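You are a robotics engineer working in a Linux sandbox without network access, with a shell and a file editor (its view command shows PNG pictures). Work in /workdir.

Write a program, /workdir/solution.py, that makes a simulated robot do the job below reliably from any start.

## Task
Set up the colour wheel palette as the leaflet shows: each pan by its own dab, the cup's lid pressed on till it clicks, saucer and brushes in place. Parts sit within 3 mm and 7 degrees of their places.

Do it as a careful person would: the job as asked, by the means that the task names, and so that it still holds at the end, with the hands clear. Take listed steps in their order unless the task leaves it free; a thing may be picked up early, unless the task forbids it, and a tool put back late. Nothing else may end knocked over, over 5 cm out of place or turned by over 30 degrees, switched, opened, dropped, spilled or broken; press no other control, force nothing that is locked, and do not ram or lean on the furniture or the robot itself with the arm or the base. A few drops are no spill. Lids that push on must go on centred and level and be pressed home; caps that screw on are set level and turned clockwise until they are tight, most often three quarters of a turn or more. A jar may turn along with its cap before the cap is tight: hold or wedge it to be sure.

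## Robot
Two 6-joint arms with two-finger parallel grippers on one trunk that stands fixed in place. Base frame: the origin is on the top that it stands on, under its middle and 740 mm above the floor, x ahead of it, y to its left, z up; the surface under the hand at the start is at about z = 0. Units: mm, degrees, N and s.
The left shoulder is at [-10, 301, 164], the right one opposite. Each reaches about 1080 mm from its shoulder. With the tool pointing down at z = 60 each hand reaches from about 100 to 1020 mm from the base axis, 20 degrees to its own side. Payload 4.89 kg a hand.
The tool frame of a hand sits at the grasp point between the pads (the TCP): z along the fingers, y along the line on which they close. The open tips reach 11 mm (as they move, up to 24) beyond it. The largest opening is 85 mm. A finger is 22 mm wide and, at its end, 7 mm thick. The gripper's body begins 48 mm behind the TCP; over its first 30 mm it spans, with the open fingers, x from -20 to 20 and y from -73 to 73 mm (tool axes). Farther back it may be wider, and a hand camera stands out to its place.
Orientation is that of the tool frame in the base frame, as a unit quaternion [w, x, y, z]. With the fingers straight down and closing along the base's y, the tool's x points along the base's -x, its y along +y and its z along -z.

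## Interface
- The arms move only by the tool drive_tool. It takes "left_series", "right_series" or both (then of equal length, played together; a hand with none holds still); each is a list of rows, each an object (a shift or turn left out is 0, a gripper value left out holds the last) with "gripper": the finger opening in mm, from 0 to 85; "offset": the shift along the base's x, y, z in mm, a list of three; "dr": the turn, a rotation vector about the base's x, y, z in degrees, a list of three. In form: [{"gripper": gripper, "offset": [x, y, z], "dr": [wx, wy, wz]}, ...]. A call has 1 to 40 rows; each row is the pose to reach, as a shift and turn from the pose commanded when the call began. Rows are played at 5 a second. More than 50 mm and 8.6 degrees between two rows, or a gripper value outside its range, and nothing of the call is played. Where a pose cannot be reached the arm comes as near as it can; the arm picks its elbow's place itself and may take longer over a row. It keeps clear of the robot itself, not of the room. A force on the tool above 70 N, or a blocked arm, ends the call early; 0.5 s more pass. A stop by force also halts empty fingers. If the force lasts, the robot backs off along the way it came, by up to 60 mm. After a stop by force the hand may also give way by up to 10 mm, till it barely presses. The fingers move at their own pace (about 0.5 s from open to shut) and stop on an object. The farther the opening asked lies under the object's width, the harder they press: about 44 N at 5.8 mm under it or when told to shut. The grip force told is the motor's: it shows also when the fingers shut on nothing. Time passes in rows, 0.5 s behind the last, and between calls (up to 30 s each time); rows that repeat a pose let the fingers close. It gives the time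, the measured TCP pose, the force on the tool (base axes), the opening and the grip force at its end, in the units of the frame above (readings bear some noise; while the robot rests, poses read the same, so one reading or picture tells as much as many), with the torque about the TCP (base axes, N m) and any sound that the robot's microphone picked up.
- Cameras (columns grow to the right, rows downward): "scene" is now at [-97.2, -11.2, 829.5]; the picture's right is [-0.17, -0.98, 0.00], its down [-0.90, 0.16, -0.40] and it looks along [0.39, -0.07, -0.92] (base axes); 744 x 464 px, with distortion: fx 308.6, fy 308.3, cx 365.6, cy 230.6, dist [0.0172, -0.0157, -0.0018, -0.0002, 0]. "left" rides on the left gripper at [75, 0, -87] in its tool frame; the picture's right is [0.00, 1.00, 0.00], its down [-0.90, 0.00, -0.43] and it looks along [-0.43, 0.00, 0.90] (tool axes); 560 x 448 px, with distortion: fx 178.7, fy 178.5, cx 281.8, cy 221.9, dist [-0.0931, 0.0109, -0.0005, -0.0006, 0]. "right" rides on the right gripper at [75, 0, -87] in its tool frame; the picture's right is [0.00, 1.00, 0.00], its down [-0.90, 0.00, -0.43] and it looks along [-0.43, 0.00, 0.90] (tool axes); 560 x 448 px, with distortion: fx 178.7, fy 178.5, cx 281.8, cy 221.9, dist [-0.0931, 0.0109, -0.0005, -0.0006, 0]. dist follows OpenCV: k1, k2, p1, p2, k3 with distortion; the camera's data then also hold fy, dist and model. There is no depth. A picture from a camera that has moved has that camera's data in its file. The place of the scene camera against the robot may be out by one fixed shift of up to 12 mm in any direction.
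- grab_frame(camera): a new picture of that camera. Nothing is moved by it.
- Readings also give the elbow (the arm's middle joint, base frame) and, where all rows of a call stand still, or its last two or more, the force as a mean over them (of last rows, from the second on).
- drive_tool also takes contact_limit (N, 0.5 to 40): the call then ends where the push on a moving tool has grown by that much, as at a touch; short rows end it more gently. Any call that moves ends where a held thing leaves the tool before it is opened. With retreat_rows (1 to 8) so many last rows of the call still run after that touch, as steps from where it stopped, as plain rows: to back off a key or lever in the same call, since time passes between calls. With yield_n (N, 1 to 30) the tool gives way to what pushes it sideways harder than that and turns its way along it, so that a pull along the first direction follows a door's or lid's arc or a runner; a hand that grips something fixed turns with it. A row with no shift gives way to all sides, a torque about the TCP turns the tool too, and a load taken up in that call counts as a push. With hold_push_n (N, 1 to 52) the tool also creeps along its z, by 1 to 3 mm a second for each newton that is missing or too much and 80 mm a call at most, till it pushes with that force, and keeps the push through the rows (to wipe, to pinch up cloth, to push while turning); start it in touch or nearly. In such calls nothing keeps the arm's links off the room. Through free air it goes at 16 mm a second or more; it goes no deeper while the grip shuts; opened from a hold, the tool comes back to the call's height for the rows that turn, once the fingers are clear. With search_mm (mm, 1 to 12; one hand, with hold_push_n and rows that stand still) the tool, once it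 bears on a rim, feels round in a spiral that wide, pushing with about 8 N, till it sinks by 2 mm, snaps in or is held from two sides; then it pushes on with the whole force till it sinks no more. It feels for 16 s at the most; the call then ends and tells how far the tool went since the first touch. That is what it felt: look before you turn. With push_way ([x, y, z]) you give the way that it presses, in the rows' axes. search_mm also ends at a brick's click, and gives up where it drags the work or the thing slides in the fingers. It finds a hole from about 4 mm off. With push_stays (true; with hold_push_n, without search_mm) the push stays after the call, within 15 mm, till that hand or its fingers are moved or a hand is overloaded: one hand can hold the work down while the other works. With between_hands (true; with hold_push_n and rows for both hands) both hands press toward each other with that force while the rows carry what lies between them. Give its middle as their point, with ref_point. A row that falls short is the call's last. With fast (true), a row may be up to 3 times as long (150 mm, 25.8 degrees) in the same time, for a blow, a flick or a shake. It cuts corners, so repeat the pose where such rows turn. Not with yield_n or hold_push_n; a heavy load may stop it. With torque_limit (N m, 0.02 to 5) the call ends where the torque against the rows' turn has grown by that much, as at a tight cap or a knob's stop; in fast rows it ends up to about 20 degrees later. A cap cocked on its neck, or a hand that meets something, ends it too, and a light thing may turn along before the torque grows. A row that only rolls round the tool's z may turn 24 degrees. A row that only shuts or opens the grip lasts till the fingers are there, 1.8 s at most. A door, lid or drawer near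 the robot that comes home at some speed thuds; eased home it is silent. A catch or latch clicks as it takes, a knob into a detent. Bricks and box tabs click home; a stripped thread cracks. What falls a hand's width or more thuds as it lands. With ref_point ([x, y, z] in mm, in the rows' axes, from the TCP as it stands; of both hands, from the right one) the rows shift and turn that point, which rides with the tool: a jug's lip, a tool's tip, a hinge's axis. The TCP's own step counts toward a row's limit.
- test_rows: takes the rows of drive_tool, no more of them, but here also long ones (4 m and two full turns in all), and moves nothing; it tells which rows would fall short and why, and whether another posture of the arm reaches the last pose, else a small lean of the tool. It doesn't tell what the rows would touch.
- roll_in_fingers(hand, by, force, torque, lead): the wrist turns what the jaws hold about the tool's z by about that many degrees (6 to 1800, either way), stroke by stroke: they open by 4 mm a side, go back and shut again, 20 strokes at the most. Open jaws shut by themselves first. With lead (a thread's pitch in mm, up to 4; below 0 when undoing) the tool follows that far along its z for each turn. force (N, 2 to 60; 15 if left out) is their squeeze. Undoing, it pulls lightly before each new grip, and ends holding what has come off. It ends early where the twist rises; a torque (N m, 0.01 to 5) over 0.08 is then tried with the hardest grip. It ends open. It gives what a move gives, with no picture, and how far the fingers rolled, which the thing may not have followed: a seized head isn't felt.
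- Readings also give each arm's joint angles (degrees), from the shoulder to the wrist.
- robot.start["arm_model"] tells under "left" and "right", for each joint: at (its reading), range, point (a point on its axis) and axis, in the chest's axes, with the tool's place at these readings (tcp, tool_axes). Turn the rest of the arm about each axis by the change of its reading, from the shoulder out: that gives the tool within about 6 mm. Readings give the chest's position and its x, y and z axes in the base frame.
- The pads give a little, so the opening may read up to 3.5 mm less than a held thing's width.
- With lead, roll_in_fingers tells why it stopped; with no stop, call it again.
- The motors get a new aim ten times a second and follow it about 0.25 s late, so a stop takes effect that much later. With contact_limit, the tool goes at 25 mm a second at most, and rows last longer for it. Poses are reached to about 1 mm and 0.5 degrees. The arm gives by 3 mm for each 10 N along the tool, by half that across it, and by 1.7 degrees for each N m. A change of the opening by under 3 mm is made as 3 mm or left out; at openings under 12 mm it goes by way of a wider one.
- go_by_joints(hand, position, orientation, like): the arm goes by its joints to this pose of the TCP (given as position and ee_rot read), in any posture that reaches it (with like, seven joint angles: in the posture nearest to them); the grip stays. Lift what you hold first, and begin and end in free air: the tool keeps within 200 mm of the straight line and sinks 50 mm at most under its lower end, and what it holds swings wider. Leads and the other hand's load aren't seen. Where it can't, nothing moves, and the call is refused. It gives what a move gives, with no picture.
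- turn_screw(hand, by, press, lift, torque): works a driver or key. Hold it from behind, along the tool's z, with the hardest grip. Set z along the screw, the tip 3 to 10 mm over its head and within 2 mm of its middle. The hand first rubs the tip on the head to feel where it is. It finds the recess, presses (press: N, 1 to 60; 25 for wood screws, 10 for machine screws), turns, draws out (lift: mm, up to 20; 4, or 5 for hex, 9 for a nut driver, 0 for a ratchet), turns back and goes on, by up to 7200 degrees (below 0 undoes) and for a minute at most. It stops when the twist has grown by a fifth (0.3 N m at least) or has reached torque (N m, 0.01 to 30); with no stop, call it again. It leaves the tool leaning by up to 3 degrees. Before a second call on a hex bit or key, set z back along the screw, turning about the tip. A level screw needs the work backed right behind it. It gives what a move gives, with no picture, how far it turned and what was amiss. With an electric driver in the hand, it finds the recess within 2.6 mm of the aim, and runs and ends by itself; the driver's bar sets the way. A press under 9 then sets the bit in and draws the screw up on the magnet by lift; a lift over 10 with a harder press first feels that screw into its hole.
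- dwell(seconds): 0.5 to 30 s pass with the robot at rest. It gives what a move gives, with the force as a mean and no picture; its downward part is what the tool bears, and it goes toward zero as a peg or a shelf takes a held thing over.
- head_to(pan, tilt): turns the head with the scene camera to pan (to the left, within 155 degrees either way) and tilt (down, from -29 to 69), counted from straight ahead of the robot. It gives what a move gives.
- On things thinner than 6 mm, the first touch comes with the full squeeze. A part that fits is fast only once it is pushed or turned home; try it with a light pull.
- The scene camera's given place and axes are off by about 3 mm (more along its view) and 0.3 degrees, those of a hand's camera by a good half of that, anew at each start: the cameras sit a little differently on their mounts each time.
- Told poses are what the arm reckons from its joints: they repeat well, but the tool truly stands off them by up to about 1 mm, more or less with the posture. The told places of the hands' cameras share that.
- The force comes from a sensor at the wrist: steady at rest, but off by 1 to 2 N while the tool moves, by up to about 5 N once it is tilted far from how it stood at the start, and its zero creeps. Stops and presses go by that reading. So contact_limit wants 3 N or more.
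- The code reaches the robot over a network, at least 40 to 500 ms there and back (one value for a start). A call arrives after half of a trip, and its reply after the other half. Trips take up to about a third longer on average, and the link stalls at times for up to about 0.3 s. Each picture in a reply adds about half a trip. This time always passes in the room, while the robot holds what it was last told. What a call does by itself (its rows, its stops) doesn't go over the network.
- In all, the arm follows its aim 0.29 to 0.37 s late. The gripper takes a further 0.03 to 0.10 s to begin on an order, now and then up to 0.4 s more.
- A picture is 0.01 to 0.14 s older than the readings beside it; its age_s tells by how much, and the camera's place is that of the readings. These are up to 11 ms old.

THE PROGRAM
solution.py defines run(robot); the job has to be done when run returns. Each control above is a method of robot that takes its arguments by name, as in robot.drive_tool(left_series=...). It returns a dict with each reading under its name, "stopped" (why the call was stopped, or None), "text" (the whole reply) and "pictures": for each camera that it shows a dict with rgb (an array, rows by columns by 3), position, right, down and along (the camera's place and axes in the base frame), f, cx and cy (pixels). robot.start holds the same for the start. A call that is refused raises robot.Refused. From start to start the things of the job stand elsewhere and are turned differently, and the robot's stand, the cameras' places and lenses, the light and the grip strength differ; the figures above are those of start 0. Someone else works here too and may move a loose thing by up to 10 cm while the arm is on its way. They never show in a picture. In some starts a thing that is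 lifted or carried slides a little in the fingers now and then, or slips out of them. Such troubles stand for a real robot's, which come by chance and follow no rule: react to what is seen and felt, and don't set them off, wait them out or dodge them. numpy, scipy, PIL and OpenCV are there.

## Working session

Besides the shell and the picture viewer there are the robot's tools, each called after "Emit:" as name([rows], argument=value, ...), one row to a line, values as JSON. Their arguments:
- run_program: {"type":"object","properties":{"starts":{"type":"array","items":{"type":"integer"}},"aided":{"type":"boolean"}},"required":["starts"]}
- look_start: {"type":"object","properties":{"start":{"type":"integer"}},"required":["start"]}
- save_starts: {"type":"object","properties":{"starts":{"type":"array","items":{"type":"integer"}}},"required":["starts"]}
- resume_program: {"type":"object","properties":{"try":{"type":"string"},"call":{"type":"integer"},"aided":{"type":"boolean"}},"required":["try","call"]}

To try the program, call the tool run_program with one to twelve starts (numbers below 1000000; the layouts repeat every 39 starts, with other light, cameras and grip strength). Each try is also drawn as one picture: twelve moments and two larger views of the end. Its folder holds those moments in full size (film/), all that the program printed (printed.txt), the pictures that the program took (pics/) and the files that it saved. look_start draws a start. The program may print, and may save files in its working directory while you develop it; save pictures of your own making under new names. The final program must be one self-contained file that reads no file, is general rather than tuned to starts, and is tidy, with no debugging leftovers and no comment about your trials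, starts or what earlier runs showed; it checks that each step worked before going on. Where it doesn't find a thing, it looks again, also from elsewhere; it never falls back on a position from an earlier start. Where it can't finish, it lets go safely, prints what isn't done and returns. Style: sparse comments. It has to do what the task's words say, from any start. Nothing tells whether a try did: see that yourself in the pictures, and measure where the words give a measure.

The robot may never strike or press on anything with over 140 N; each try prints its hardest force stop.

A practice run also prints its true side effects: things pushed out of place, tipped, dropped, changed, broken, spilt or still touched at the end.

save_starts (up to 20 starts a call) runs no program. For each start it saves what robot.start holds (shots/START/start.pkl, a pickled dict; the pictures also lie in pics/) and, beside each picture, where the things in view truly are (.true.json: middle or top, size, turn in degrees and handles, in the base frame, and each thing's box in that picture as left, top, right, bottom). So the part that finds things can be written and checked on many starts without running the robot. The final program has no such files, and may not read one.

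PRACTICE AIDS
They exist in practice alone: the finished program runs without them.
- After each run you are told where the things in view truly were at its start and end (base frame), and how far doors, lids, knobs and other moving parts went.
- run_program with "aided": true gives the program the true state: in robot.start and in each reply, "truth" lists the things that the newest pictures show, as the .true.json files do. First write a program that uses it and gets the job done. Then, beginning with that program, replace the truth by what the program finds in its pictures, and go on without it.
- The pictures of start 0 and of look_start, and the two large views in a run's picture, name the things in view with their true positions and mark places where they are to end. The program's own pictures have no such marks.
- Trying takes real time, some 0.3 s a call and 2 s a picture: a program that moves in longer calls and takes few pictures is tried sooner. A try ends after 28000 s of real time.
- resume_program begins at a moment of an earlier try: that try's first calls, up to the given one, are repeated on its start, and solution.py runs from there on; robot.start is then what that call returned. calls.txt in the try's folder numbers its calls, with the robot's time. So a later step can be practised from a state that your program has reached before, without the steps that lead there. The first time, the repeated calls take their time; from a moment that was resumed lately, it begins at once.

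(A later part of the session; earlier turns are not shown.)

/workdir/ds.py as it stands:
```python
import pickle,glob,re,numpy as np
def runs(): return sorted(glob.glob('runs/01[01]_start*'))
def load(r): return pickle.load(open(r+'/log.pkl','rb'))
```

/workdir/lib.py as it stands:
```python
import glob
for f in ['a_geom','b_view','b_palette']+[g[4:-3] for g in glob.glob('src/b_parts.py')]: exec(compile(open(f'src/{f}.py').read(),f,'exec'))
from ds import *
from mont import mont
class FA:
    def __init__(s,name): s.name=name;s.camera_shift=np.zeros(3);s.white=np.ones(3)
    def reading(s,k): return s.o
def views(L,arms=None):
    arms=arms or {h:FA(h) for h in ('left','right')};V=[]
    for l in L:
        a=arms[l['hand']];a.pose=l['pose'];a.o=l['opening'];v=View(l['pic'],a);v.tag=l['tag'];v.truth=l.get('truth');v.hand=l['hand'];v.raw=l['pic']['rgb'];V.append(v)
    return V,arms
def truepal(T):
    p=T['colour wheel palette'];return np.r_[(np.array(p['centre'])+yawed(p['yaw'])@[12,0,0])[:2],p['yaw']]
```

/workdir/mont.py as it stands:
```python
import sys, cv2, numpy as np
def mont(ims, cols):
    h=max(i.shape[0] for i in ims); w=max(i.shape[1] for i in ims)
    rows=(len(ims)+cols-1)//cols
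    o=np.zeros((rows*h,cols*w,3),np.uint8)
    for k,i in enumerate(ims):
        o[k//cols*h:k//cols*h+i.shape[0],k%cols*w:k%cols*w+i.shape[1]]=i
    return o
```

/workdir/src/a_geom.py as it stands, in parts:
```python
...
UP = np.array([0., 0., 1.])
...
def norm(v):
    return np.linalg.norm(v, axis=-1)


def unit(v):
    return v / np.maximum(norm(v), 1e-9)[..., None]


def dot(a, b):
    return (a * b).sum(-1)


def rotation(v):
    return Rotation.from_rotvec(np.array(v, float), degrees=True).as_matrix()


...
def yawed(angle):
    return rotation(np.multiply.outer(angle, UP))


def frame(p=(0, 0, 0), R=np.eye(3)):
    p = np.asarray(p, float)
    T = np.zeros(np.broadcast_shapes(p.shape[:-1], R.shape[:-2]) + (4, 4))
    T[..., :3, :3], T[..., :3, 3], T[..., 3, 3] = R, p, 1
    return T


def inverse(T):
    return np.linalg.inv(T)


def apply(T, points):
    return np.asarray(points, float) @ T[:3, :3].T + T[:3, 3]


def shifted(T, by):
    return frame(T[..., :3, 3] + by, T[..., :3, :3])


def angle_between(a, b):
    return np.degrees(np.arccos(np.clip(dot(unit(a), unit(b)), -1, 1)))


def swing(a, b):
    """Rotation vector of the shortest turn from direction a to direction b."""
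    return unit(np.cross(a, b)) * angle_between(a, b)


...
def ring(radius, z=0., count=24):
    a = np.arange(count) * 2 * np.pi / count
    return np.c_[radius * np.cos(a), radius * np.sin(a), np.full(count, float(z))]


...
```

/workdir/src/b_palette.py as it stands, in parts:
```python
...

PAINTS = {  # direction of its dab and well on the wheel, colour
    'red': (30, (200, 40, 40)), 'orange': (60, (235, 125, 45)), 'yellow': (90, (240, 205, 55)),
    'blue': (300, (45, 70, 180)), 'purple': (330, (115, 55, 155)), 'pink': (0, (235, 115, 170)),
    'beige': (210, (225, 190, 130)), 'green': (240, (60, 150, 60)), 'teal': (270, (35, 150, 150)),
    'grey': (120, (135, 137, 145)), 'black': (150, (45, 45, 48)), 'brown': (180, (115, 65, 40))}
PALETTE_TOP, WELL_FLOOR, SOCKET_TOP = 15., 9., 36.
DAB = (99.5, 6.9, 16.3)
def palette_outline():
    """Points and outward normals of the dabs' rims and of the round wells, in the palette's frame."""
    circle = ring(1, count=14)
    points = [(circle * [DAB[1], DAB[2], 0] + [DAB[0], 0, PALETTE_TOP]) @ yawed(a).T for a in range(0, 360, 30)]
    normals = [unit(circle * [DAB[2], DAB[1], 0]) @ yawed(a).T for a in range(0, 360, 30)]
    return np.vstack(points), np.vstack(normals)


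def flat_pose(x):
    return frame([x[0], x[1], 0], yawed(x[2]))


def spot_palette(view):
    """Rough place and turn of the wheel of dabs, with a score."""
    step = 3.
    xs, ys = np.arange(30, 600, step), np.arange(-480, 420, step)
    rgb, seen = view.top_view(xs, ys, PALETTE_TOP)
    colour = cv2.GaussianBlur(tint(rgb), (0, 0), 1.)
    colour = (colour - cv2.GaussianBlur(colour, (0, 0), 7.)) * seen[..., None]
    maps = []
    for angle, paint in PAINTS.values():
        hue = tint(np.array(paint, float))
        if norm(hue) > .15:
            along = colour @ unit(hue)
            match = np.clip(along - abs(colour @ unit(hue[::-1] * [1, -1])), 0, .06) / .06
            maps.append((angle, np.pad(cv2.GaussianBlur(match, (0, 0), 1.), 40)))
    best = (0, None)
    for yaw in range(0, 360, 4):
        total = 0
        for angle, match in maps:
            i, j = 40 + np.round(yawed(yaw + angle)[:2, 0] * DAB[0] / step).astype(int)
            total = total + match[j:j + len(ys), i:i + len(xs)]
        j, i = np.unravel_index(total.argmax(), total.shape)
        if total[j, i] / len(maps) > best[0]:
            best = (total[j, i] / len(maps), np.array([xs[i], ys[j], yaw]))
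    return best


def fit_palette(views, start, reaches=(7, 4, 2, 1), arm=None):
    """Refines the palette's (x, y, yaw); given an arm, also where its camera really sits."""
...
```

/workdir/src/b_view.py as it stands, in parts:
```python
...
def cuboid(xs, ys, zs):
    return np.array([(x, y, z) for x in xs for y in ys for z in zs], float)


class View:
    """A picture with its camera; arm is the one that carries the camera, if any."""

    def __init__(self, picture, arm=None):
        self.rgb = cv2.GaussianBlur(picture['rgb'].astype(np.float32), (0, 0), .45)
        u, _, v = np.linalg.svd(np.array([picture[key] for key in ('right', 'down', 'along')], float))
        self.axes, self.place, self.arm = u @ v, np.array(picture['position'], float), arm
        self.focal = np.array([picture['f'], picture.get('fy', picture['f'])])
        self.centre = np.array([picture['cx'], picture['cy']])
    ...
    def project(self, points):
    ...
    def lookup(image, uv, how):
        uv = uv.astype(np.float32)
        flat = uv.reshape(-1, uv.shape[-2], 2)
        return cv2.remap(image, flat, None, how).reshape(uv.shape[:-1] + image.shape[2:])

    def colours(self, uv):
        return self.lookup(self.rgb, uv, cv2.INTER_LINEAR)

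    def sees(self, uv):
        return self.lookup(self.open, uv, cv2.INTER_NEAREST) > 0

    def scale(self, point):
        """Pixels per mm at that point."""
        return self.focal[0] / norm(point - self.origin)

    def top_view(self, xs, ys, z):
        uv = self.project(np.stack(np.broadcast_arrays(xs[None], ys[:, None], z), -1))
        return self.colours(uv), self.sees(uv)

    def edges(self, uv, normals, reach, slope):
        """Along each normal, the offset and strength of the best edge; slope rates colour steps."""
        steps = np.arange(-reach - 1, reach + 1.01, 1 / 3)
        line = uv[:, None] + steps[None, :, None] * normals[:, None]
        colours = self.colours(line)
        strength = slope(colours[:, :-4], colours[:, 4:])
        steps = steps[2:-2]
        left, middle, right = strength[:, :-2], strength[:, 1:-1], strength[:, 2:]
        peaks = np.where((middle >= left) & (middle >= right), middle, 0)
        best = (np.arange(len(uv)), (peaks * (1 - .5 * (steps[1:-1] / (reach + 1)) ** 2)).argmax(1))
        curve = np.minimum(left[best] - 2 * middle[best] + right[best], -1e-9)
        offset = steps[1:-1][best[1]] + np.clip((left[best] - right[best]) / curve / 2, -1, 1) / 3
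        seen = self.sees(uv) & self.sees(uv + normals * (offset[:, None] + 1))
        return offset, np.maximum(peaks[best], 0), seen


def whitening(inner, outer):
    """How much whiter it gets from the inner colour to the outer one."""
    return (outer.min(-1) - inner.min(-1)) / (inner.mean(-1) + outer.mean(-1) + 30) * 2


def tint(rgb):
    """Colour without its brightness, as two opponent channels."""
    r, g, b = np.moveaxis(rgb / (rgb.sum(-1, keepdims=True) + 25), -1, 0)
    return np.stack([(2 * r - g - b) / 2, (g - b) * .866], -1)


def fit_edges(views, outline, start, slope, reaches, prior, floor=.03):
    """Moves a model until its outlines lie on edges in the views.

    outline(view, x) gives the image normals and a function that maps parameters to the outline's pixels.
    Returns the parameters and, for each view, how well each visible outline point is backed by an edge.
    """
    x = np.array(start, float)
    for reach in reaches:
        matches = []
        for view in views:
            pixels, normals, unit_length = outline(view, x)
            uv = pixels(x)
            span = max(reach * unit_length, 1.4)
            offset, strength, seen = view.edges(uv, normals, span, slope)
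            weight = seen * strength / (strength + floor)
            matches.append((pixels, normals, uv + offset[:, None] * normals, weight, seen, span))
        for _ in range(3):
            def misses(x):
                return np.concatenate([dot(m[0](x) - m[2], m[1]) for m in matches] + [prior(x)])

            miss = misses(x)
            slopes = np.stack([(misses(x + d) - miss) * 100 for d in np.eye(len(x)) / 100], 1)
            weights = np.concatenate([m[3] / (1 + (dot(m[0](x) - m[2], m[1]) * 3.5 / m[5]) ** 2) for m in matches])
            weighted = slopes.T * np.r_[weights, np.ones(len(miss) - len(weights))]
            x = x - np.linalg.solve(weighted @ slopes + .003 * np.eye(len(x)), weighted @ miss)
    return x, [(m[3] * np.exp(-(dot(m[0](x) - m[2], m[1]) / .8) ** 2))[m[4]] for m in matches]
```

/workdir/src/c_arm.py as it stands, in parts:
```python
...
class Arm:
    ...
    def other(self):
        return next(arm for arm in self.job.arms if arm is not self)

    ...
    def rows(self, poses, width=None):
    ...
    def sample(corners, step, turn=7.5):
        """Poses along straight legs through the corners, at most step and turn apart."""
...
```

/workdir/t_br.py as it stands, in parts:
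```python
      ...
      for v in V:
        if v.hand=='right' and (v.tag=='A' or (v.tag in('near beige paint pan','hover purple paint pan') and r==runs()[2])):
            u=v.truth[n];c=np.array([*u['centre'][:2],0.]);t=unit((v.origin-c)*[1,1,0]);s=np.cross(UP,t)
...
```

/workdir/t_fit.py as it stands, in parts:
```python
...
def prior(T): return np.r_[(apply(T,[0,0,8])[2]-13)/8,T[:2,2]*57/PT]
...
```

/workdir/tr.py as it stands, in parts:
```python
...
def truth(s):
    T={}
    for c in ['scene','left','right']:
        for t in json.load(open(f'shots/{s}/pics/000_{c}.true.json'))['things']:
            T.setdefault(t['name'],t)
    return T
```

View /workdir/tmp/a.png

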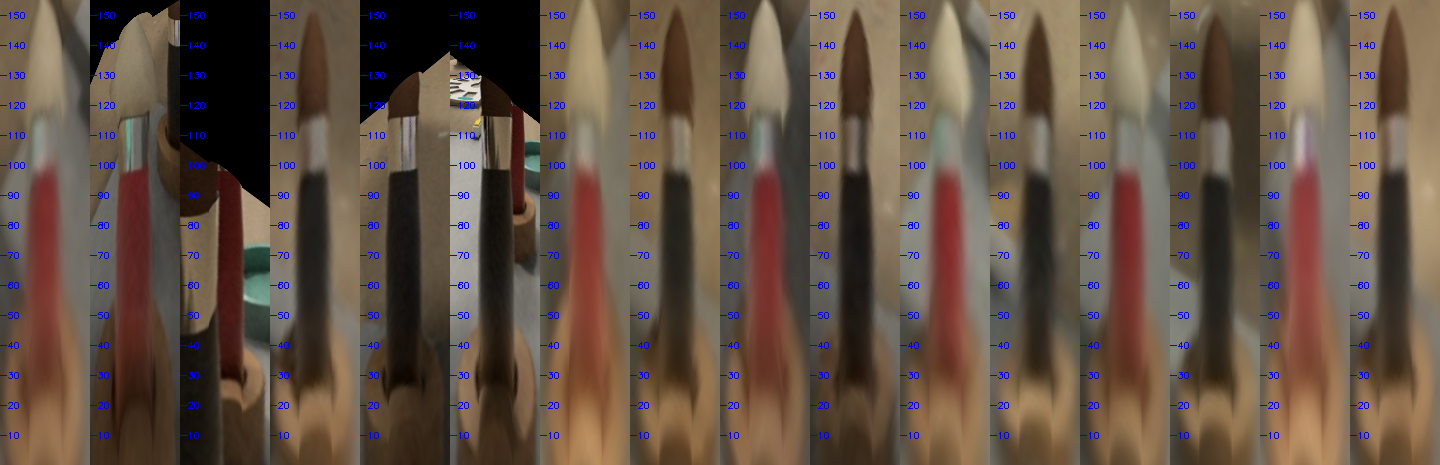

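```bash
cd /workdir; python3 - <<'E'
s=open('src/b_view.py').read()
s=s.replace("""        return self.lookup(self.rgb, uv, cv2.INTER_LINEAR)
""","""        return self.lookup(self.rgb, uv, cv2.INTER_LINEAR) / np.float32(self.arm.white if self.arm else 1)
""")
s=s.replace("""    def scale(self, point):""","""    def sample(self, points):
        uv = self.project(points)
        return self.colours(uv), self.sees(uv)

    def scale(self, point):""")
s=s.replace("""        uv = self.project(np.stack(np.broadcast_arrays(xs[None], ys[:, None], z), -1))
        return self.colours(uv), self.sees(uv)
""","""        return self.sample(plane(xs, ys, z))
""")
s=s.replace("""class View:""","""def plane(xs, ys, z):
    return np.stack(np.broadcast_arrays(xs[None], ys[:, None], z), -1)


class View:""")
s=s.replace("""def fit_edges(""","""def hue_match(rgb, hue, full):
    \"\"\"0 to 1: how far the colour leans toward the hue (an angle); 1 from the saturation full on.\"\"\"
    along, across = np.moveaxis(tint(rgb) @ yawed(hue)[:2, :2], -1, 0)
    return np.clip((along - 2 * abs(across)) / full, 0, 1)


def seen_colours(views, points):
    return np.vstack([rgb[seen] for rgb, seen in (view.sample(points) for view in views)])


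def peaks(score, xs, ys, count, apart):
    \"\"\"The highest places of a map as (value, x, y, index), at least apart cells from each other.\"\"\"
    score, found = np.array(score, np.float32), []
    for _ in range(count):
        j, i = np.unravel_index(score.argmax(), score.shape)
        found.append((score[j, i], xs[i], ys[j], (j, i)))
        cv2.circle(score, (int(i), int(j)), apart, -9, -1)
    return found


def fit_edges(""")
s=s.replace("peaks = np.where(","tops = np.where(").replace("(peaks * (1","(tops * (1").replace("np.maximum(peaks[best], 0)","np.maximum(tops[best], 0)")
open('src/b_view.py','w').write(s)

s=open('src/b_palette.py').read()
a=s.index("PAINTS = {");b=s.index("PALETTE_TOP, WELL")
s=s[:a]+"""PAINTS = {  # in the leaflet's order: direction on the wheel, hue, saturation, lightness against the surroundings
    'red': (30, 0, .35, -.25), 'orange': (60, 25, .3, -.05), 'yellow': (90, 55, .22, .1),
    'blue': (300, -131, .27, -.2), 'purple': (330, -90, .16, -.15), 'pink': (0, -30, .14, .2),
    'beige': (210, 38, .12, .23), 'green': (240, 117, .21, -.3), 'teal': (270, -178, .26, -.15),
    'grey': (120, -132, .03, 0.), 'black': (150, -128, .01, -.7), 'brown': (180, 19, .18, -.43)}
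"""+s[b:]
s=s.replace("of the dabs' rims and of the round wells,","of the dabs' rims")
s=s.replace("""    for angle, paint in PAINTS.values():
        hue = tint(np.array(paint, float))
        if norm(hue) > .15:
            along = colour @ unit(hue)
            match = np.clip(along - abs(colour @ unit(hue[::-1] * [1, -1])), 0, .06) / .06
""","""    for angle, hue, saturation, _ in PAINTS.values():
        if saturation > .13:
            along, across = np.moveaxis(colour @ yawed(hue)[:2, :2], -1, 0)
            match = np.clip((along - abs(across)) / .06, 0, 1).astype(np.float32)
""")
s+='''

def white_balance(views, palette):
    """The colour cast of the views, from the brighter unclipped parts of the palette's white hub."""
    hub = apply(palette, np.vstack([ring(radius, PALETTE_TOP, 36) for radius in (33, 40, 47)]))
    rgb = seen_colours(views, hub)
    rgb = rgb[np.argsort(rgb.max(1))][:max((rgb.max(1) < 240).sum(), 20)]
    rgb = rgb[len(rgb) // 2:] + 1
    return np.median(rgb / rgb.mean(1, keepdims=True), 0)
'''
open('src/b_palette.py','w').write(s)
E
cat > src/b_parts.py <<'E'


# ---------------------------------------------------------------- the parts

MAT = 6.
WIDE, NARROW = (7, 5, 3, 2, 1, 1), (4, 3, 2, 1, 1)


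def silhouette(view, T, solid, spacing=2.2):
    """Points of a convex solid (in its own frame) on its outline in the view, with the outward image normals."""
    uv = view.project(apply(T, solid))
    order = cv2.convexHull(uv.astype(np.float32), returnPoints=False)[:, 0]
    order = np.r_[order, order[0]]
    length = np.r_[0, np.cumsum(norm(np.diff(uv[order], axis=0)))]
    count = int(np.clip(length[-1] / spacing, 24, 70))
    at = np.interp((np.arange(count) + .5) / count * length[-1], length, np.arange(len(order)))
    below = np.minimum(at.astype(int), len(order) - 2)
    a, b, t = order[below], order[below + 1], (at - below)[:, None]
    normals = unit(uv[b] - uv[a])[:, ::-1] * [1, -1]
    return solid[a] * (1 - t) + solid[b] * t, normals * np.sign(dot(normals, uv[a] - uv.mean(0)))[:, None]


def moved(T, x, pivot):
    """The pose T, turned by x[3:6] about its point pivot and shifted by x[:3]."""
    R = rotation(x[3:6]) @ T[:3, :3]
    return frame(apply(T, pivot) + x[:3] - R @ pivot, R)


def leaving(colour):
    """Rates steps out of a patch of that colour, whether lit or shaded."""
    own = tint(colour)

    def slope(inner, outer):
        before, after, lighter = norm(tint(inner) - own), norm(tint(outer) - own), whitening(inner, outer)
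        step = np.maximum(lighter, -lighter / 2) + 3 * (after - before)
        return step / (1 + (before / (.04 + .35 * norm(own))) ** 2)

    return slope


def crisp(slope):
    """The slope without soft shadow edges, averaged along the outline."""
    def rate(inner, outer):
        steps = slope(inner, outer)
        return cv2.blur(steps - .7 * cv2.blur(steps, (13, 1), borderType=cv2.BORDER_REPLICATE), (1, 3))

    return rate


def spot_rectangles(views, xs, ys, z, half, count):
    """Poses at which the views show an even rectangle of those half sides with sharp, straight edges."""
    a, b = np.round(np.array(half) / (xs[1] - xs[0])).astype(int)
    tops = [view.top_view(xs, ys, z) for view in views]
    layers = [np.dstack([np.log(rgb.mean(-1) + 20), 2.5 * tint(rgb)]).astype(np.float32) for rgb, _ in tops]
    size, angles, maps = (len(xs), len(ys)), range(0, 180, 10), []
    kernel = np.array([[-.5, 0, 1, 0, -.5]])

    def size_of(image):
        return np.sqrt(cv2.transform(image * image, np.ones((1, 3))))

    for angle in angles:
        turn = cv2.getRotationMatrix2D((len(xs) / 2, len(ys) / 2), angle, 1)
        total = 0
        for image, (_, seen) in zip(layers, tops):
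            image = cv2.warpAffine(image, turn, size)
            ends = cv2.filter2D(cv2.blur(image, (1, 3)), -1, kernel)
            flanks = cv2.filter2D(cv2.blur(image, (3, 1)), -1, kernel.T)
            busy = size_of(ends) + size_of(flanks)
            inside = cv2.blur(busy, (2 * a - 11, max(2 * b - 11, 1))) * 1.3 + .006
            sides = []
            for bend, axis, window, slack, offset in ((ends, 1, (1, 2 * b - 5), (1, 3), a),
                                                      (flanks, 0, (2 * a - 7, 1), (3, 1), b)):
                line = cv2.dilate(size_of(cv2.blur(bend, window)), np.ones(slack))
                clutter = cv2.dilate(cv2.blur(busy, window), np.ones(slack))
                sides += [np.roll(line, s, axis) / (np.roll(clutter, s, axis) + inside) for s in (-offset, offset)]
            score = np.prod(np.array(sides) + .1, 0) ** .25 - .1
            score = cv2.warpAffine(score, turn, size, flags=cv2.WARP_INVERSE_MAP)
            total = total + cv2.dilate(score, np.ones((3, 3))) * seen
        maps.append(total / np.maximum(sum(seen for _, seen in tops), 1.3))
    best = cv2.GaussianBlur(np.max(maps, 0), (0, 0), .8)
    return [(score, frame([x, y, z], yawed(angles[np.argmax([m[at] for m in maps])])))
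            for score, x, y, at in peaks(best, xs, ys, count, 17)]


class Part:
    """A thing to be placed. Its frame sits in the middle of its underside; pose is None while it is lost."""
    size = solid = None

    def __init__(self, name, seat):
        self.name, self.seat, self.size = name, seat, np.array(self.size, float)
        self.pose, self.views, self.done = None, [], False

    def middle(self, T):
        return apply(T, UP * self.size[2] / 2)

    def rest(self, T):
        """The frame and the size of the part as it lies: z is the axis that is most nearly up."""
        k = abs(T[2, :3]).argmax()
        z, x = np.eye(3)[k] * np.sign(T[2, k]), np.eye(3)[int(k == 0)]
        turn = np.c_[x, np.cross(z, x), z]
        size = self.size @ abs(turn)
        return frame(UP * self.size[2] / 2 - z * size[2] / 2, turn), size

    def tilt(self, T):
        return angle_between((T @ self.rest(T)[0])[:3, 2], UP)

    def contour(self, view, T):
        return silhouette(view, T, self.solid)

    def fit(self, views, start, reaches, prior):
        """The pose near start that fits the views, and the outline's backing in each view."""
        pivot = self.solid.mean(0)

        def outline(view, x):
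            points, normals = self.contour(view, moved(start, x, pivot))

            def pixels(x):
                return view.project(apply(moved(start, x, pivot), points)) + (x[6] - .4) * normals

            return pixels, normals, view.scale(apply(start, pivot))

        x, backing = fit_edges(views, outline, np.zeros(7), crisp(self.slope(views, start)), reaches,
                               lambda x: np.r_[prior(moved(start, x, pivot)), x[6] * 3])
        return moved(start, x, pivot), backing

    def measure(self, views, start, reaches=WIDE):
        """Fits the part as lying level and as lying tilted; gives the better pose and its backing per view."""
        axis, height, results = self.rest(start)[0][:3, 2], self.middle(start)[2], []
        level = moved(start, np.r_[0, 0, 0, swing(start[:3, :3] @ axis, UP)], self.solid.mean(0))
        for T, freedom, bonus in ((level, .01, .03), (start, .7, 0)):
            T, backing = self.fit(views, T, reaches,
                                  lambda T: np.r_[(self.middle(T)[2] - height) / 8, T[:2, :3] @ axis / freedom])
            results.append((np.mean(np.concatenate([[0]] + backing)) + bonus, T, backing))
        _, T, backing = max(results, key=lambda result: result[0])
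        return T, np.array([b.mean() if len(b) > 8 else np.nan for b in backing])


class Pan(Part):
    size = (34, 22, 16)
    solid = cuboid((-15.7, 15.7), (-9.7, 9.7), (12.5, 15.5))
    body = cuboid((-17, 17), (-11, 11), (0, 12))

    def __init__(self, colour):
        angle, *self.paint = PAINTS[colour]
        super().__init__(colour + ' pan', frame(R=yawed(angle)) @ frame([72, 0, WELL_FLOOR]))

    @staticmethod
    def upright(T):
        return T[2, 2] > .65

    def contour(self, view, T):
        if self.upright(T):
            return silhouette(view, T, self.solid)
        return silhouette(view, T, self.body[np.argsort(apply(T, self.body)[:, 2])[4:]])

    def colour(self, views, T):
        if self.upright(T):
            points = cuboid(np.linspace(-11, 11, 6), (-5, 0, 5), [15.5])
        else:
            points = cuboid(np.linspace(-12, 12, 9), [9.7 * np.sign(T[2, 1])], (13.5, 14.5))
        rgb = seen_colours(views, apply(T, points))
        rgb = rgb[np.argsort(rgb.max(1))][:max((rgb.max(1) < 235).sum(), len(rgb) // 3)]
        return np.median(rgb, 0) if len(rgb) else np.ones(3)

    def slope(self, views, T):
        return leaving(self.colour(views, T)) if self.upright(T) else lambda inner, outer: whitening(outer, inner)

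    def looks(self, views, T):
        """Tint of the paint, and its lightness against the surroundings."""
        colour = self.colour(views, T)
        around = seen_colours(views, ring(30) + self.middle(T) * [1, 1, 0] + UP * MAT).mean(1)
        return np.r_[tint(colour), np.log((colour.mean() + 5) / (np.median(np.r_[around, 150]) + 5))]

    def unlike(self, looks):
        """How unlike this pan's paint those looks are; about 1 is usual."""
        hue, saturation, lightness = self.paint
        along, across = looks[:2] @ yawed(hue)[:2, :2]
        return norm(np.array([(along - saturation) / (.015 + .25 * saturation), across / (.012 + .07 * saturation),
                              (looks[2] - lightness) / .25]))


class Round(Part):
    """The cup and the saucer; they are measured by the inner edge of their rims."""

    def __init__(self, name, seat, size, rim, hue, saturation):
        self.size, self.hue, self.saturation = size, hue, saturation
        self.solid = ring(rim, size[2], 40)
        super().__init__(name, seat)

    def slope(self, views, T):
        return whitening

    def coloured(self, views, T):
        rgb = seen_colours(views, apply(T, ring(19, self.size[2])))
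        return hue_match(rgb, self.hue, self.saturation).sum() / max(len(rgb), 1)

    def spot(self, views, xs, ys):
        """Places where the views show a ring of this part's colour and size."""
        step = xs[1] - xs[0]
        radius = norm(plane(*[np.arange(-44, 44.1, step)] * 2, 0))
        band, outside = (radius > 14) & (radius < 24), (radius > 35) & (radius < 44)
        kernel, total, count = band / band.sum() - .6 * outside / outside.sum(), 0, 0
        for view in views:
            rgb, seen = view.top_view(xs, ys, self.size[2] + 4)
            total = total + cv2.filter2D(hue_match(rgb, self.hue, self.saturation) * seen, -1, kernel) * seen
            count = count + seen
        return [(score, frame([x, y, 4])) for score, x, y, _ in peaks(total / np.maximum(count, 1.3), xs, ys, 6, 15)]


class Lid(Round):
    def __init__(self):
        super().__init__('lid', frame([0, 0, WELL_FLOOR + 36]), (54, 54, 12), 27, 54, .15)
        self.solid = np.vstack([ring(27, 0, 40), self.solid])

    def slope(self, views, T):
        return lambda inner, outer: 4 * (tint(inner) - tint(outer)) @ yawed(self.hue)[:2, 0]


class Brush(Part):
    size = (12, 12, 140)
    solid = cuboid([0], [0], (22, 92))

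    def __init__(self, name, side, red):
        super().__init__(name, frame([123.6, 33.1 * side, WELL_FLOOR]))
        self.red = red

    def handle(self, rgb):
        """Grows with a colour's likeness to this brush's handle."""
        return 1.2 * hue_match(rgb, 0, .3) if self.red else -np.log(rgb.max(-1) + 15)

    def slope(self, views, T):
        return lambda inner, outer: self.handle(inner) - self.handle(outer)

    def contour(self, view, T):
        """The flanks of the handle and the fronts of its ends."""
        front = unit(apply(inverse(T), view.origin) * [1, 1, 0])
        side = np.cross(UP, front)
        pairs = [(5.7 * s * side + z * UP, s * side) for s in (-1, 1) for z in np.linspace(34, 86, 14)]
        pairs += [(5 * front + s * side + z * UP, way * UP) for z, way in ((22, -1), (92, 1)) for s in (-1.5, 0, 1.5)]
        points, outward = np.array(pairs).transpose(1, 0, 2)
        return points, unit(view.project(apply(T, points + outward)) - view.project(apply(T, points)))

    def evidence(self, views, feet):
        """How well slanting views show the handle, ending in a ferrule, standing on each of the feet."""
        total = count = 0
        for view in views:
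            ray = view.origin - feet
            front = unit(ray * [1, 1, 0])
            side, slant = np.cross(UP, front), norm(ray[..., :2]) / (ray[..., 2] - 100)

            def likeness(z, aside=0):
                return self.handle(view.sample(feet + z * UP + aside * side + 5 * front * (aside == 0))[0])

            flanks = [np.minimum(likeness(z) - likeness(z, -11), likeness(z) - likeness(z, 11)) for z in range(34, 90, 9)]
            ends = [likeness(85) - likeness(101), likeness(32) - likeness(12)]
            weight = view.sample(feet + 60 * UP)[1] * np.clip(slant * 4 - .6, 0, 1)
            total = total + weight * (np.clip(flanks, -.3, .5).mean(0) + np.clip(ends, -.3, .5).mean(0))
            count = count + weight
        return total / np.maximum(count, 1)

    def coloured(self, views, T):
        return self.evidence(views, T[None, :3, 3])[0]

    def spot(self, views, xs, ys):
        score = cv2.GaussianBlur(self.evidence(views, plane(xs, ys, MAT)), (0, 0), .7)
        return [(score, frame([x, y, MAT])) for score, x, y, _ in peaks(score, xs, ys, 6, 10)]

    def measure(self, views, start, reaches=WIDE):
        T, backing = self.fit(views, start, reaches, lambda T: np.r_[T[2, 3] - start[2, 3], T[:2, 2] * 100])
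        return T, np.array([b.mean() if len(b) > 8 else np.nan for b in backing])


def leaflet_parts():
    return [Pan(colour) for colour in PAINTS] + [
        Round('cup', frame([0, 0, WELL_FLOOR]), (48, 48, 44), 22.3, -150, .07), Lid(),
        Round('saucer', frame([-136, 0, WELL_FLOOR]), (48, 48, 18), 21, 165, .05),
        Brush('quill brush', -1, False), Brush('wash brush', 1, True)]
E
cat > t_pan.py <<'E'
from lib import *
import time,pickle
np.set_printoptions(precision=2,suppress=True,linewidth=200)
def calib(V,A):
    for h in A:
        C=[v for v in V if v.tag=='cal' and v.hand==h]
        x,b=fit_palette(C,truepal(V[0].truth),(7,4,2,1,1),A[h]);A[h].camera_shift=x[4:];A[h].white=white_balance(C,flat_pose(x))
def alldata():
    for r in runs():
        V,A=views(load(r));calib(V,A);yield r,V,truepal(V[0].truth)
TN={'cup':'water cup','lid':'splash lid','saucer':'glazed saucer'}
def tname(p): return TN.get(p.name,p.name.replace(' pan',' paint pan'))
E
cat > t_round.py <<'E'
from t_pan import *
P=leaflet_parts()[12:];E={p.name:[] for p in P}
for r,V,tp in alldata():
    o=[]
    for p in P:
        C=[]
        for h,sd in (('left',1),('right',-1)):
            S=[v for v in V if v.tag in 'AB' and v.hand==h]
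            xs,ys=np.arange(90,570,2.),tp[1]+sd*310+np.arange(-240,240,2.)
            C+=[(s,T,S,h) for s,T in p.spot(S,xs,ys) if norm(T[:2,3]-tp[:2])>120 and norm(T[:2,3]-[60,420*sd])>120 and not(T[0,3]>440 and abs(T[1,3]-tp[1])<240)]
        C.sort(key=lambda c:-c[0]);s,T0,S,h=C[0];n=tname(p)
        T,b=p.measure(S,T0)
        S2=S+[v for v in V if v.hand==h and v.tag in('hover '+n,'near '+n)]
        T2,b2=p.measure(S2,T)
        u=V[-1].truth.get(n)
        o.append(f"{p.name[:4]} {s:.2f}/{C[1][0]:.2f}")
        if u:
            E[p.name].append(np.r_[p.middle(T0)[:2]-u['centre'][:2],p.middle(T)-u['centre'],p.tilt(T)-u['tilt'],p.middle(T2)-u['centre'],p.tilt(T2)-u['tilt'],np.nanmin(b2),p.coloured(S2[-1:],T2)])
        else: o.append(f"({T[2,3]:.0f},{p.tilt(T):.0f},{np.nanmin(b):.2f})")
    print(r[9:],*o)
for k,e in E.items():
    e=np.array(e);print(k,len(e),'\n  mean',e.mean(0).round(1),'\n  max ',abs(e).max(0).round(1),'min',e[:,-2:].min(0))
E
python3 t_round.py
```

```text
start35 cup 0.95/0.25 lid 0.95/0.30 sauc 0.80/0.30 quil 0.81/0.56 wash 0.96/0.67
start7 cup 0.96/0.30 lid 0.97/0.23 (6,15,0.78) sauc 0.98/0.18 (6,0,0.69) quil 0.80/0.50 wash 0.97/0.47
start0 cup 0.94/0.26 lid 0.95/0.35 sauc 0.86/0.31 quil 0.82/0.60 wash 0.98/0.59
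start10 cup 0.95/0.25 lid 0.94/0.26 sauc 0.84/0.31 quil 0.82/0.57 wash 0.94/0.57
start12 cup 0.98/0.25 lid 0.96/0.35 sauc 0.85/0.34 quil 0.78/0.51 wash 0.99/0.48
start19 cup 0.90/0.26 lid 0.80/0.30 (7,11,0.69) sauc 0.85/0.33 quil 0.93/0.62 wash 0.97/0.48
start20 cup 0.91/0.28 lid 0.90/0.36 (5,8,0.64) sauc 0.81/0.35 (5,0,0.39) quil 0.94/0.53 wash 0.92/0.58
start23 cup 0.92/0.25 lid 0.96/0.25 sauc 0.93/0.32 quil 0.82/0.59 wash 0.94/0.45
start27 cup 0.98/0.26 lid 0.90/0.34 (9,9,0.79) sauc 0.96/0.32 (5,0,0.60) quil 0.79/0.60 wash 0.96/0.54
start29 cup 0.97/0.27 lid 0.95/0.29 sauc 0.93/0.31 quil 0.83/0.60 wash 0.92/0.41
start32 cup 0.95/0.69 lid 0.91/0.35 sauc 0.77/0.30 quil 0.78/0.60 wash 0.95/0.54
start6 cup 0.98/0.28 lid 0.95/0.23 (6,11,0.67) sauc 0.95/0.35 (5,7,0.61) quil 0.82/0.46 wash 0.97/0.55
start8 cup 0.95/0.69 lid 0.97/0.29 sauc 0.70/0.35 quil 0.81/0.79 wash 0.88/0.50
start9 cup 0.90/0.26 lid 0.92/0.33 sauc 0.94/0.30 quil 0.87/0.78 wash 0.92/0.53
cup 14 
  mean [-1.2  0.8 -0.6 -0.2 -1.7  0.3 -0.6  0.2  0.8  0.4  0.6  1. ] 
  max  [3.  2.  1.9 2.  3.2 1.8 1.8 1.6 1.6 1.8 0.7 1. ] min [0.41 0.99]
lid 9 
  mean [-0.9 -0.8 -0.3  0.4  1.1  8.7 -0.3  0.4  1.2  8.9  0.7  1. ] 
  max  [ 3.   5.   2.3  1.8  3.1 12.   2.3  1.8  3.2 12.3  0.8  1. ] min [0.64 1.  ]
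saucer 10 
  mean [-0.9 -0.3 -0.2  0.2 -0.6  0.4 -0.1  0.2 -0.1 -0.5  0.6  1. ] 
  max  [ 2.   1.   1.3  1.   2.7 11.3  1.1  0.8  1.1  2.   0.8  1. ] min [0.39 0.9 ]
quill brush 14 
  mean [ 0.1  1.2 -0.2  0.6  0.   0.2 -0.2  0.4 -0.1  0.4  0.6  0.9] 
  max  [1.  2.  1.1 1.7 0.1 0.3 1.  1.  0.4 0.5 0.7 1. ] min [0.48 0.77]
wash brush 14 
  mean [-0.1  0.  -0.1  0.1 -0.1  0.1 -0.2  0.3 -0.1  0.3  0.1  1. ] 
  max  [2.  1.  1.5 1.4 0.3 0.2 1.1 0.9 0.4 0.5 0.5 1. ] min [0.   0.96]
```

```bash
cd /workdir; python3 - <<'E'
s=open('src/b_parts.py').read()
s=s.replace("return 1.2 * hue_match(rgb, 0, .3) if self.red else","return tint(rgb) @ np.float32([3, -3]) if self.red else")
s=s.replace("""            total = total + weight * (np.clip(flanks, -.3, .5).mean(0) + np.clip(ends, -.3, .5).mean(0))
""","""            collar = [hue_match(view.sample(feet + 22 * UP + 9 * way)[0], 25, .08) for way in (front, side, -side)]
            total = total + weight * (np.clip(flanks, -.3, .5).mean(0) + np.clip(ends, -.3, .5).mean(0)
                                      + np.mean(collar, 0) / 2)
""")
open('src/b_parts.py','w').write(s)
E
cat > t_lid.py <<'E'
from t_pan import *
p=Lid();R=[];ims=[]
for r,V,tp in alldata():
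    u=V[-1].truth.get('splash lid')
    if not u or u['tilt']: continue
    S=[v for v in V if v.hand=='left' and v.tag in ('A','B','hover splash lid','near splash lid','hover water cup','near water cup','near pink paint pan','near green paint pan')]
    T0=frame(np.array(u['centre'])-[0,0,6])
    def solid(x): return np.vstack([ring(x[2],x[3],40),ring(x[4],x[5],40)])+[x[0],x[1],0]
    def outline(view,x):
        s=solid(x);pt,nm=silhouette(view,T0,s);w=((pt[:,2]-x[3])/(x[5]-x[3]))[:,None];d=unit((pt-[x[0],x[1],0])*[1,1,0])
        return lambda x: view.project(apply(T0,[x[0],x[1],0]+d*(x[2]*(1-w)+x[4]*w)+UP*(x[3]*(1-w)+x[5]*w))),nm,view.scale(T0[:3,3])
    x,b=fit_edges(S,outline,[0,0,27,0,27,12],crisp(p.slope(S,T0)),(5,3,2,1,1),lambda x:x[:1]*0)
    print(r[9:],u['size'],u['centre'],len(S),x,np.concatenate(b).mean().round(2))
    if len(ims)<14:
      for v in S:
        c=v.project(T0[None,:3,3]+6*UP)[0];k=2.4/v.scale(T0[:3,3]);w=int(190/k)
        ims.append(cv2.resize(cv2.getRectSubPix(v.raw,(w,w),tuple(map(float,c))),(190,190),interpolation=cv2.INTER_CUBIC))
cv2.imwrite('tmp/a.png',mont(ims,8)[...,::-1])
E
python3 t_lid.py; python3 t_round.py | sed 's/cup.*quil/quil/' | tail -20
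```

```text
start0 [54.0, 52.0, 12.0] [376.0, 356.0, 12.0] 6 [-0.59  2.36 25.67 -0.75 27.36  9.46] 0.69
start12 [54.0, 52.0, 12.0] [366.0, 265.0, 12.0] 6 [-0.75 -0.47 25.95 -0.43 27.51 10.53] 0.75
start29 [54.0, 52.0, 12.0] [362.0, 320.0, 12.0] 6 [ 1.07  0.76 25.56  0.45 27.36 10.01] 0.79
start32 [54.0, 52.0, 12.0] [371.0, 258.0, 12.0] 6 [-1.92  0.7  25.82 -0.4  27.57  9.12] 0.76
start8 [54.0, 52.0, 12.0] [366.0, 325.0, 12.0] 6 [-0.24  0.29 25.32  0.35 26.84 11.85] 0.66
start9 [54.0, 52.0, 12.0] [351.0, 344.0, 12.0] 6 [-1.51  0.85 25.96  0.92 27.58  8.37] 0.73
start29 quil 1.32/0.80 wash 1.34/0.69
start32 quil 1.28/0.94 wash 1.36/0.70
start6 quil 1.32/0.88 wash 1.38/0.64
start8 quil 1.31/0.80 wash 1.26/0.63
start9 quil 1.37/0.92 wash 1.30/0.69
cup 14 
  mean [-1.2  0.8 -0.6 -0.2 -1.7  0.3 -0.6  0.2  0.8  0.4  0.6  1. ] 
  max  [3.  2.  1.9 2.  3.2 1.8 1.8 1.6 1.6 1.8 0.7 1. ] min [0.41 0.99]
lid 9 
  mean [-0.9 -0.8 -0.3  0.4  1.1  8.7 -0.3  0.4  1.2  8.9  0.7  1. ] 
  max  [ 3.   5.   2.3  1.8  3.1 12.   2.3  1.8  3.2 12.3  0.8  1. ] min [0.64 1.  ]
saucer 10 
  mean [-0.9 -0.3 -0.2  0.2 -0.6  0.4 -0.1  0.2 -0.1 -0.5  0.6  1. ] 
  max  [ 2.   1.   1.3  1.   2.7 11.3  1.1  0.8  1.1  2.   0.8  1. ] min [0.39 0.9 ]
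quill brush 14 
  mean [ 0.   1.2 -0.2  0.6  0.   0.2 -0.2  0.4 -0.1  0.4  0.6  1.4] 
  max  [1.  2.  1.1 1.7 0.1 0.3 1.  1.  0.4 0.5 0.7 1.5] min [0.48 1.27]
wash brush 14 
  mean [-0.4  0.2 -0.  -0.1 -0.1  0.1 -0.2  0.3 -0.1  0.3  0.1  1.4] 
  max  [2.  2.  1.5 1.4 0.3 0.2 1.2 1.  0.4 0.4 0.3 1.5] min [0.03 1.4 ]
```

View /workdir/tmp/a.png

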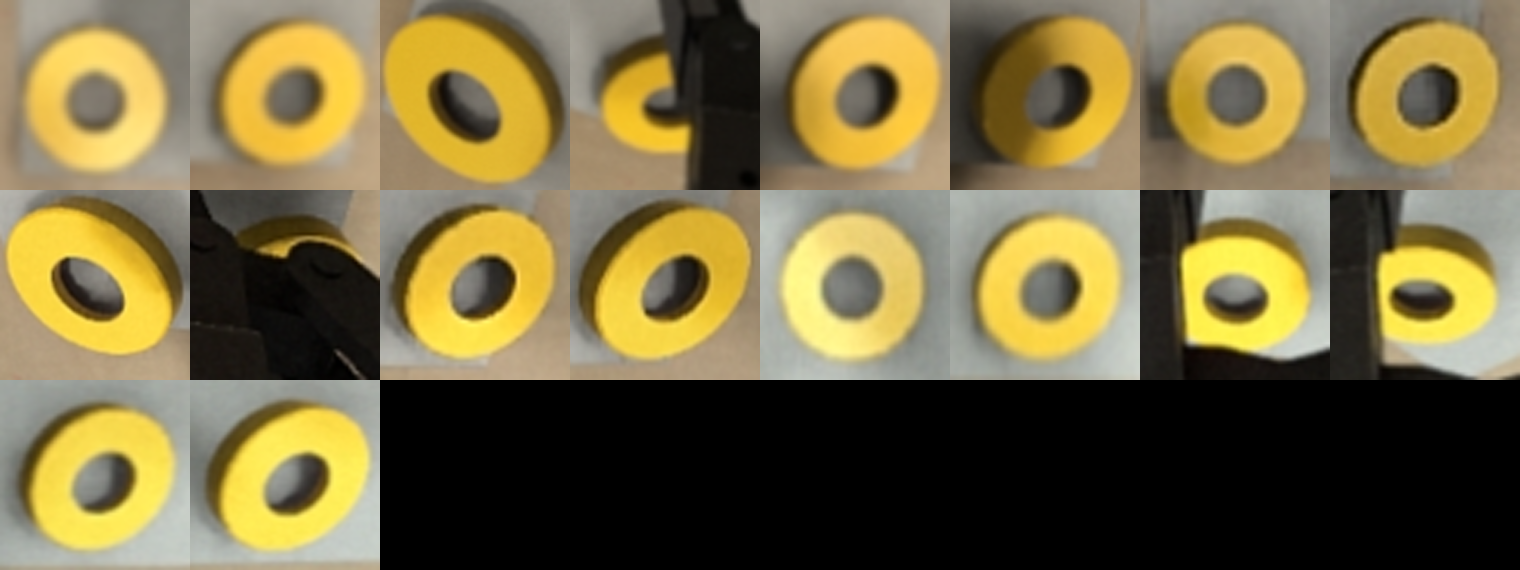

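```bash
cd /workdir; sed -i 's/(54, 54, 12), 27, 54, .15)/(53, 53, 12), 26.4, 54, .15)/; s/np.vstack(\[ring(27, 0, 40), self.solid\])/np.vstack([ring(26.2, 0, 40), self.solid])/' src/b_parts.py
cat > t_br2.py <<'E'
from t_pan import *
for p in leaflet_parts()[15:]:
  for k,(r,V,tp) in enumerate(alldata()):
    if k>2: break
    n=p.name;S=[v for v in V if v.hand=='right' and v.tag in('A','B','hover '+n,'near '+n)]
    T,b=p.measure(S,frame([*V[-1].truth[n]['centre'][:2],6]));print(n,b)
    if k==2:
      for v in S:
        pt,nm=p.contour(v,T);o,s,_=v.edges(v.project(apply(T,pt)),nm,3,crisp(p.slope(S,T)));print('  ',v.tag[:4],o[[1,5,9,13,15,19,23,27,29,32]],s[[1,5,9,13,29,32]])
E
python3 t_br2.py;python3 t_round.py | grep -A2 '^lid'
```

```text
quill brush [0.52 0.82 0.71 0.7 ]
quill brush [0.57 0.78 0.69 0.72]
quill brush [0.68 0.82 0.75 0.68]
   B [ 1.67 -0.74 -0.3  -0.22 -0.33 -0.63 -0.32  0.45  0.88 -0.2 ] [0.11 0.1  0.22 0.2  0.19 0.25]
   A [-1.25 -0.37 -0.36 -0.75 -0.65 -0.72 -0.64 -0.16  0.14 -0.2 ] [0.19 0.45 0.47 0.36 0.47 0.47]
   hove [-0.1  -0.39 -0.4  -0.2  -0.45 -0.8  -0.32  0.05  0.71  0.12] [0.19 0.22 0.21 0.08 0.18 0.29]
   near [-0.75 -0.75 -0.62 -1.35 -0.76 -0.61 -0.3  -0.03  0.98 -0.41] [0.17 0.22 0.14 0.04 0.22 0.4 ]
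wash brush [0.07 0.6  0.64 0.66]
wash brush [0.1  0.63 0.67 0.61]
wash brush [0.15 0.65 0.64 0.65]
   B [-0.28 -0.44 -0.64 -1.37 -1.9  -2.62  0.12 -0.4  -1.46 -1.71] [0.01 0.01 0.01 0.01 0.01 0.03]
   A [-1.26 -1.68 -0.95 -0.38 -1.05 -0.78 -1.01  0.05  0.21 -0.56] [0.1  0.11 0.17 0.05 0.11 0.28]
   hove [-0.55 -0.69 -0.47  0.79 -1.32 -1.   -0.57  0.21  0.31 -0.29] [0.1  0.15 0.14 0.04 0.08 0.21]
   near [-0.99 -1.06 -1.    0.37 -1.24 -0.75 -1.03  0.46  0.74 -0.68] [0.11 0.15 0.13 0.06 0.12 0.29]
lid 9 
  mean [-0.9 -0.8 -0.6 -0.1  2.2  6.7 -0.7 -0.2  2.4  5.9  0.6  1. ] 
  max  [ 3.   5.   2.7  1.7  4.  11.   2.7  1.9  5.  11.   0.7  1. ] min [0.57 1.  ]
```

```bash
cd /workdir; cat > t_lid.py <<'E'
from t_pan import *
import lib
p=Lid();DD=[]
for r,V,tp in alldata():
    u=V[-1].truth.get('splash lid')
    if u: DD.append((r,u,[v for v in V if v.hand=='left' and v.tag in ('A','B','hover splash lid','near splash lid','hover water cup','hover pink paint pan')]))
import types
for nm,sl in (('tint',lambda i,o:4*(tint(i)-tint(o))@yawed(54)[:2,0]),('lin',lambda i,o:((i-o)@np.float32([.5,.5,-1]))/(i.mean(-1)+o.mean(-1)+30)*2)):
  p.slope=lambda v,T:sl
  for r0,z0,r1,z1 in ((26.2,0,26.4,12),(26.6,0,27,11),(26.5,1,26.5,11),(27,1,27,11),(27,2,27,11),(26.6,2,26.6,10)):
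    p.solid=np.vstack([ring(r0,z0,40),ring(r1,z1,40)]);E=[]
    for r,u,S in DD:
        T0=frame([*u['centre'][:2],4]);T,b=p.fit(S,T0,WIDE,lambda T:np.r_[(T[2,3]-4)/8,T[:2,2]/.7]);T2,_=p.measure(S,T0)
        E.append([p.middle(T)[2]-u['centre'][2],p.tilt(T)-u['tilt'],np.concatenate(b).mean(),p.tilt(T2)-u['tilt']])
    E=np.array(E);print(nm,r0,z0,r1,z1,E.mean(0),E[:,1].round(),E[:,3].round())
print([u['tilt'] for _,u,_ in DD])
E
python3 t_lid.py
```

```text
tint 26.2 0 26.4 12 [0.7  5.88 0.71 5.59] [ 1. 10.  1.  3.  2.  9. 12.  7.  9.] [ 1. 10.  0.  0.  2.  9. 12.  7.  9.]
tint 26.6 0 27 11 [0.94 4.81 0.73 4.07] [-0.  9.  0.  2.  1.  8. 10.  5.  9.] [-0.  9.  0.  0.  1.  8. 10.  0.  9.]
tint 26.5 1 26.5 11 [0.73 3.61 0.73 2.95] [-1.  7. -2.  1. -0.  7.  9.  5.  7.] [-1.  7. -2.  0. -1.  7.  9.  0.  7.]
tint 27 1 27 11 [0.49 4.07 0.73 3.4 ] [-1.  8. -0.  1. -0.  7. 10.  5.  8.] [-1.  8. -1.  0. -0.  7. 10.  0.  8.]
tint 27 2 27 11 [0.12 2.99 0.74 2.39] [-3.  6. -2.  1. -1.  6.  8.  4.  7.] [-3.  6. -2.  0. -1.  6.  8.  0.  7.]
tint 26.6 2 26.6 10 [0.85 1.87 0.73 1.14] [-4.  5. -3.  3. -3.  5.  6.  4.  5.] [-4.  5. -3.  0. -3.  4.  6.  0.  5.]
lin 26.2 0 26.4 12 [1.5  7.74 0.71 5.2 ] [ 1. 11.  1. 12.  1. 12. 10. 11. 10.] [ 1. 11.  1.  0.  1. 12.  0. 11. 10.]
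lin 26.6 0 27 11 [1.55 5.9  0.72 3.31] [-0. 10. -0. 11.  0. 10.  2. 10. 10.] [-0. 10. -0.  0. -0. 10.  0.  0. 10.]
lin 26.5 1 26.5 11 [1.69 5.67 0.72 5.71] [-2.  9. -1. 10. -1.  9. 10.  8.  8.] [-2.  9. -1. 10. -1.  9. 10.  8.  8.]
lin 27 1 27 11 [1.4  5.66 0.72 4.69] [-1.  9. -1. 10. -1.  9.  8.  9.  9.] [-2.  9. -1. 10. -1.  9.  0.  9.  8.]
lin 27 2 27 11 [0.85 4.11 0.73 3.65] [-3.  8. -2.  9. -2.  8.  4.  7.  7.] [-3.  8. -2.  9. -2.  8.  0.  7.  7.]
lin 26.6 2 26.6 10 [1.83 3.24 0.73 3.18] [-4.  6. -3.  8. -3.  7.  7.  6.  6.] [-4.  6. -3.  8. -3.  7.  7.  6.  5.]
[12, 0, 9, 0, 9, 0, 0, 0, 0]
```

```bash
cd /workdir; cat > t_id.py <<'E'
from t_pan import *
P=leaflet_parts()[:12];rows=[];t0=time.time()
for r,V,tp in alldata():
    for h,sd in (('left',1),('right',-1)):
        S=[v for v in V if v.tag in 'AB' and v.hand==h];TT=S[-1].truth
        xs,ys=np.arange(70,560,1.25),tp[1]+sd*260+np.arange(-290,290,1.25)
        C=spot_rectangles(S,xs,ys,21.,(16,10),50)
        C=[(s,shifted(T,-17*UP)) for s,T in C if norm(T[:2,3]-tp[:2])>120 and norm(T[:2,3]-[60,420*sd])>110 and not(T[0,3]>440 and abs(T[1,3]-tp[1])<240)][:12]
        for s,T0 in C:
            T,b=P[0].measure(S,T0);lk=P[0].looks(S,T);un=np.array([p.unlike(lk) for p in P])
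            n=min(TT,key=lambda n:norm(T[:2,3]-TT[n]['centre'][:2]));d=norm(P[0].middle(T)-TT[n]['centre'])
            true=[p.name for p in P].index(n.replace(' paint','')) if 'pan' in n and d<12 and TT[n]['tilt']<60 else -1
            rows.append((r[14:],true,s,np.nanmean(b),P[0].middle(T)[2],un,n if d<40 else '-',d,P[0].tilt(T)))
print(time.time()-t0)
tr=[x for x in rows if x[1]>=0];fa=[x for x in rows if x[1]<0];print(len(tr),len(fa))
print('true score',np.percentile([x[2] for x in tr],[0,2,10,50]),'back',np.percentile([x[3] for x in tr],[0,2,10,50]),'z',np.percentile([x[4] for x in tr],[0,50,100]),'unlike',np.percentile([x[5][x[1]] for x in tr],[50,90,98,100]),'d',np.percentile([x[7] for x in tr],[50,90,98,100]))
for x in tr:
    if x[5].argmin()!=x[1] or x[5][x[1]]>2.5 or x[2]+x[3]<1.15: print('T',x[0],x[6],np.array(x[2:5]),round(x[5][x[1]],1),P[x[5].argmin()].name,round(x[5].min(),1),round(x[7]))
for x in fa:
    if x[5].min()<3.5 and x[2]+x[3]>.92: print('F',x[0],x[6],np.array(x[2:5]),P[x[5].argmin()].name,round(x[5].min(),1),round(x[7]),round(x[8]))
E
python3 t_id.py
```

```text
34.97630286216736
166 170
true score [0.44 0.6  0.66 0.75] back [0.44 0.55 0.64 0.82] z [ 7.89 12.99 19.18] unlike [0.52 1.25 1.71 2.3 ] d [1.66 3.58 5.58 8.44]
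T 19 beige paint pan [ 0.44  0.61 13.69] 0.5 beige pan 0.5 3
T 23 grey paint pan [ 0.6   0.46 12.7 ] 0.2 grey pan 0.2 2
T 9 grey paint pan [ 0.63  0.44 10.21] 0.1 grey pan 0.1 6
F 7 black paint pan [ 0.54  0.43 -0.38] grey pan 0.8 35 0
F 7 - [0.47 0.48 8.35] brown pan 2.2 64 27
F 7 teal paint pan [ 0.71  0.51 18.49] grey pan 1.7 10 32
F 10 black paint pan [0.49 0.44 0.82] grey pan 1.8 36 0
F 10 - [ 0.52  0.46 -1.99] grey pan 1.0 78 0
F 12 - [0.43 0.56 1.26] grey pan 1.4 81 0
F 19 red paint pan [ 0.65  0.63 19.13] grey pan 1.7 11 32
F 20 - [0.45 0.54 1.41] grey pan 1.6 80 18
F 29 - [ 0.56  0.37 17.8 ] teal pan 2.2 91 10
F 32 - [0.42 0.53 1.99] grey pan 1.4 81 22
F 9 black paint pan [0.53 0.4  1.46] grey pan 1.0 34 0
```

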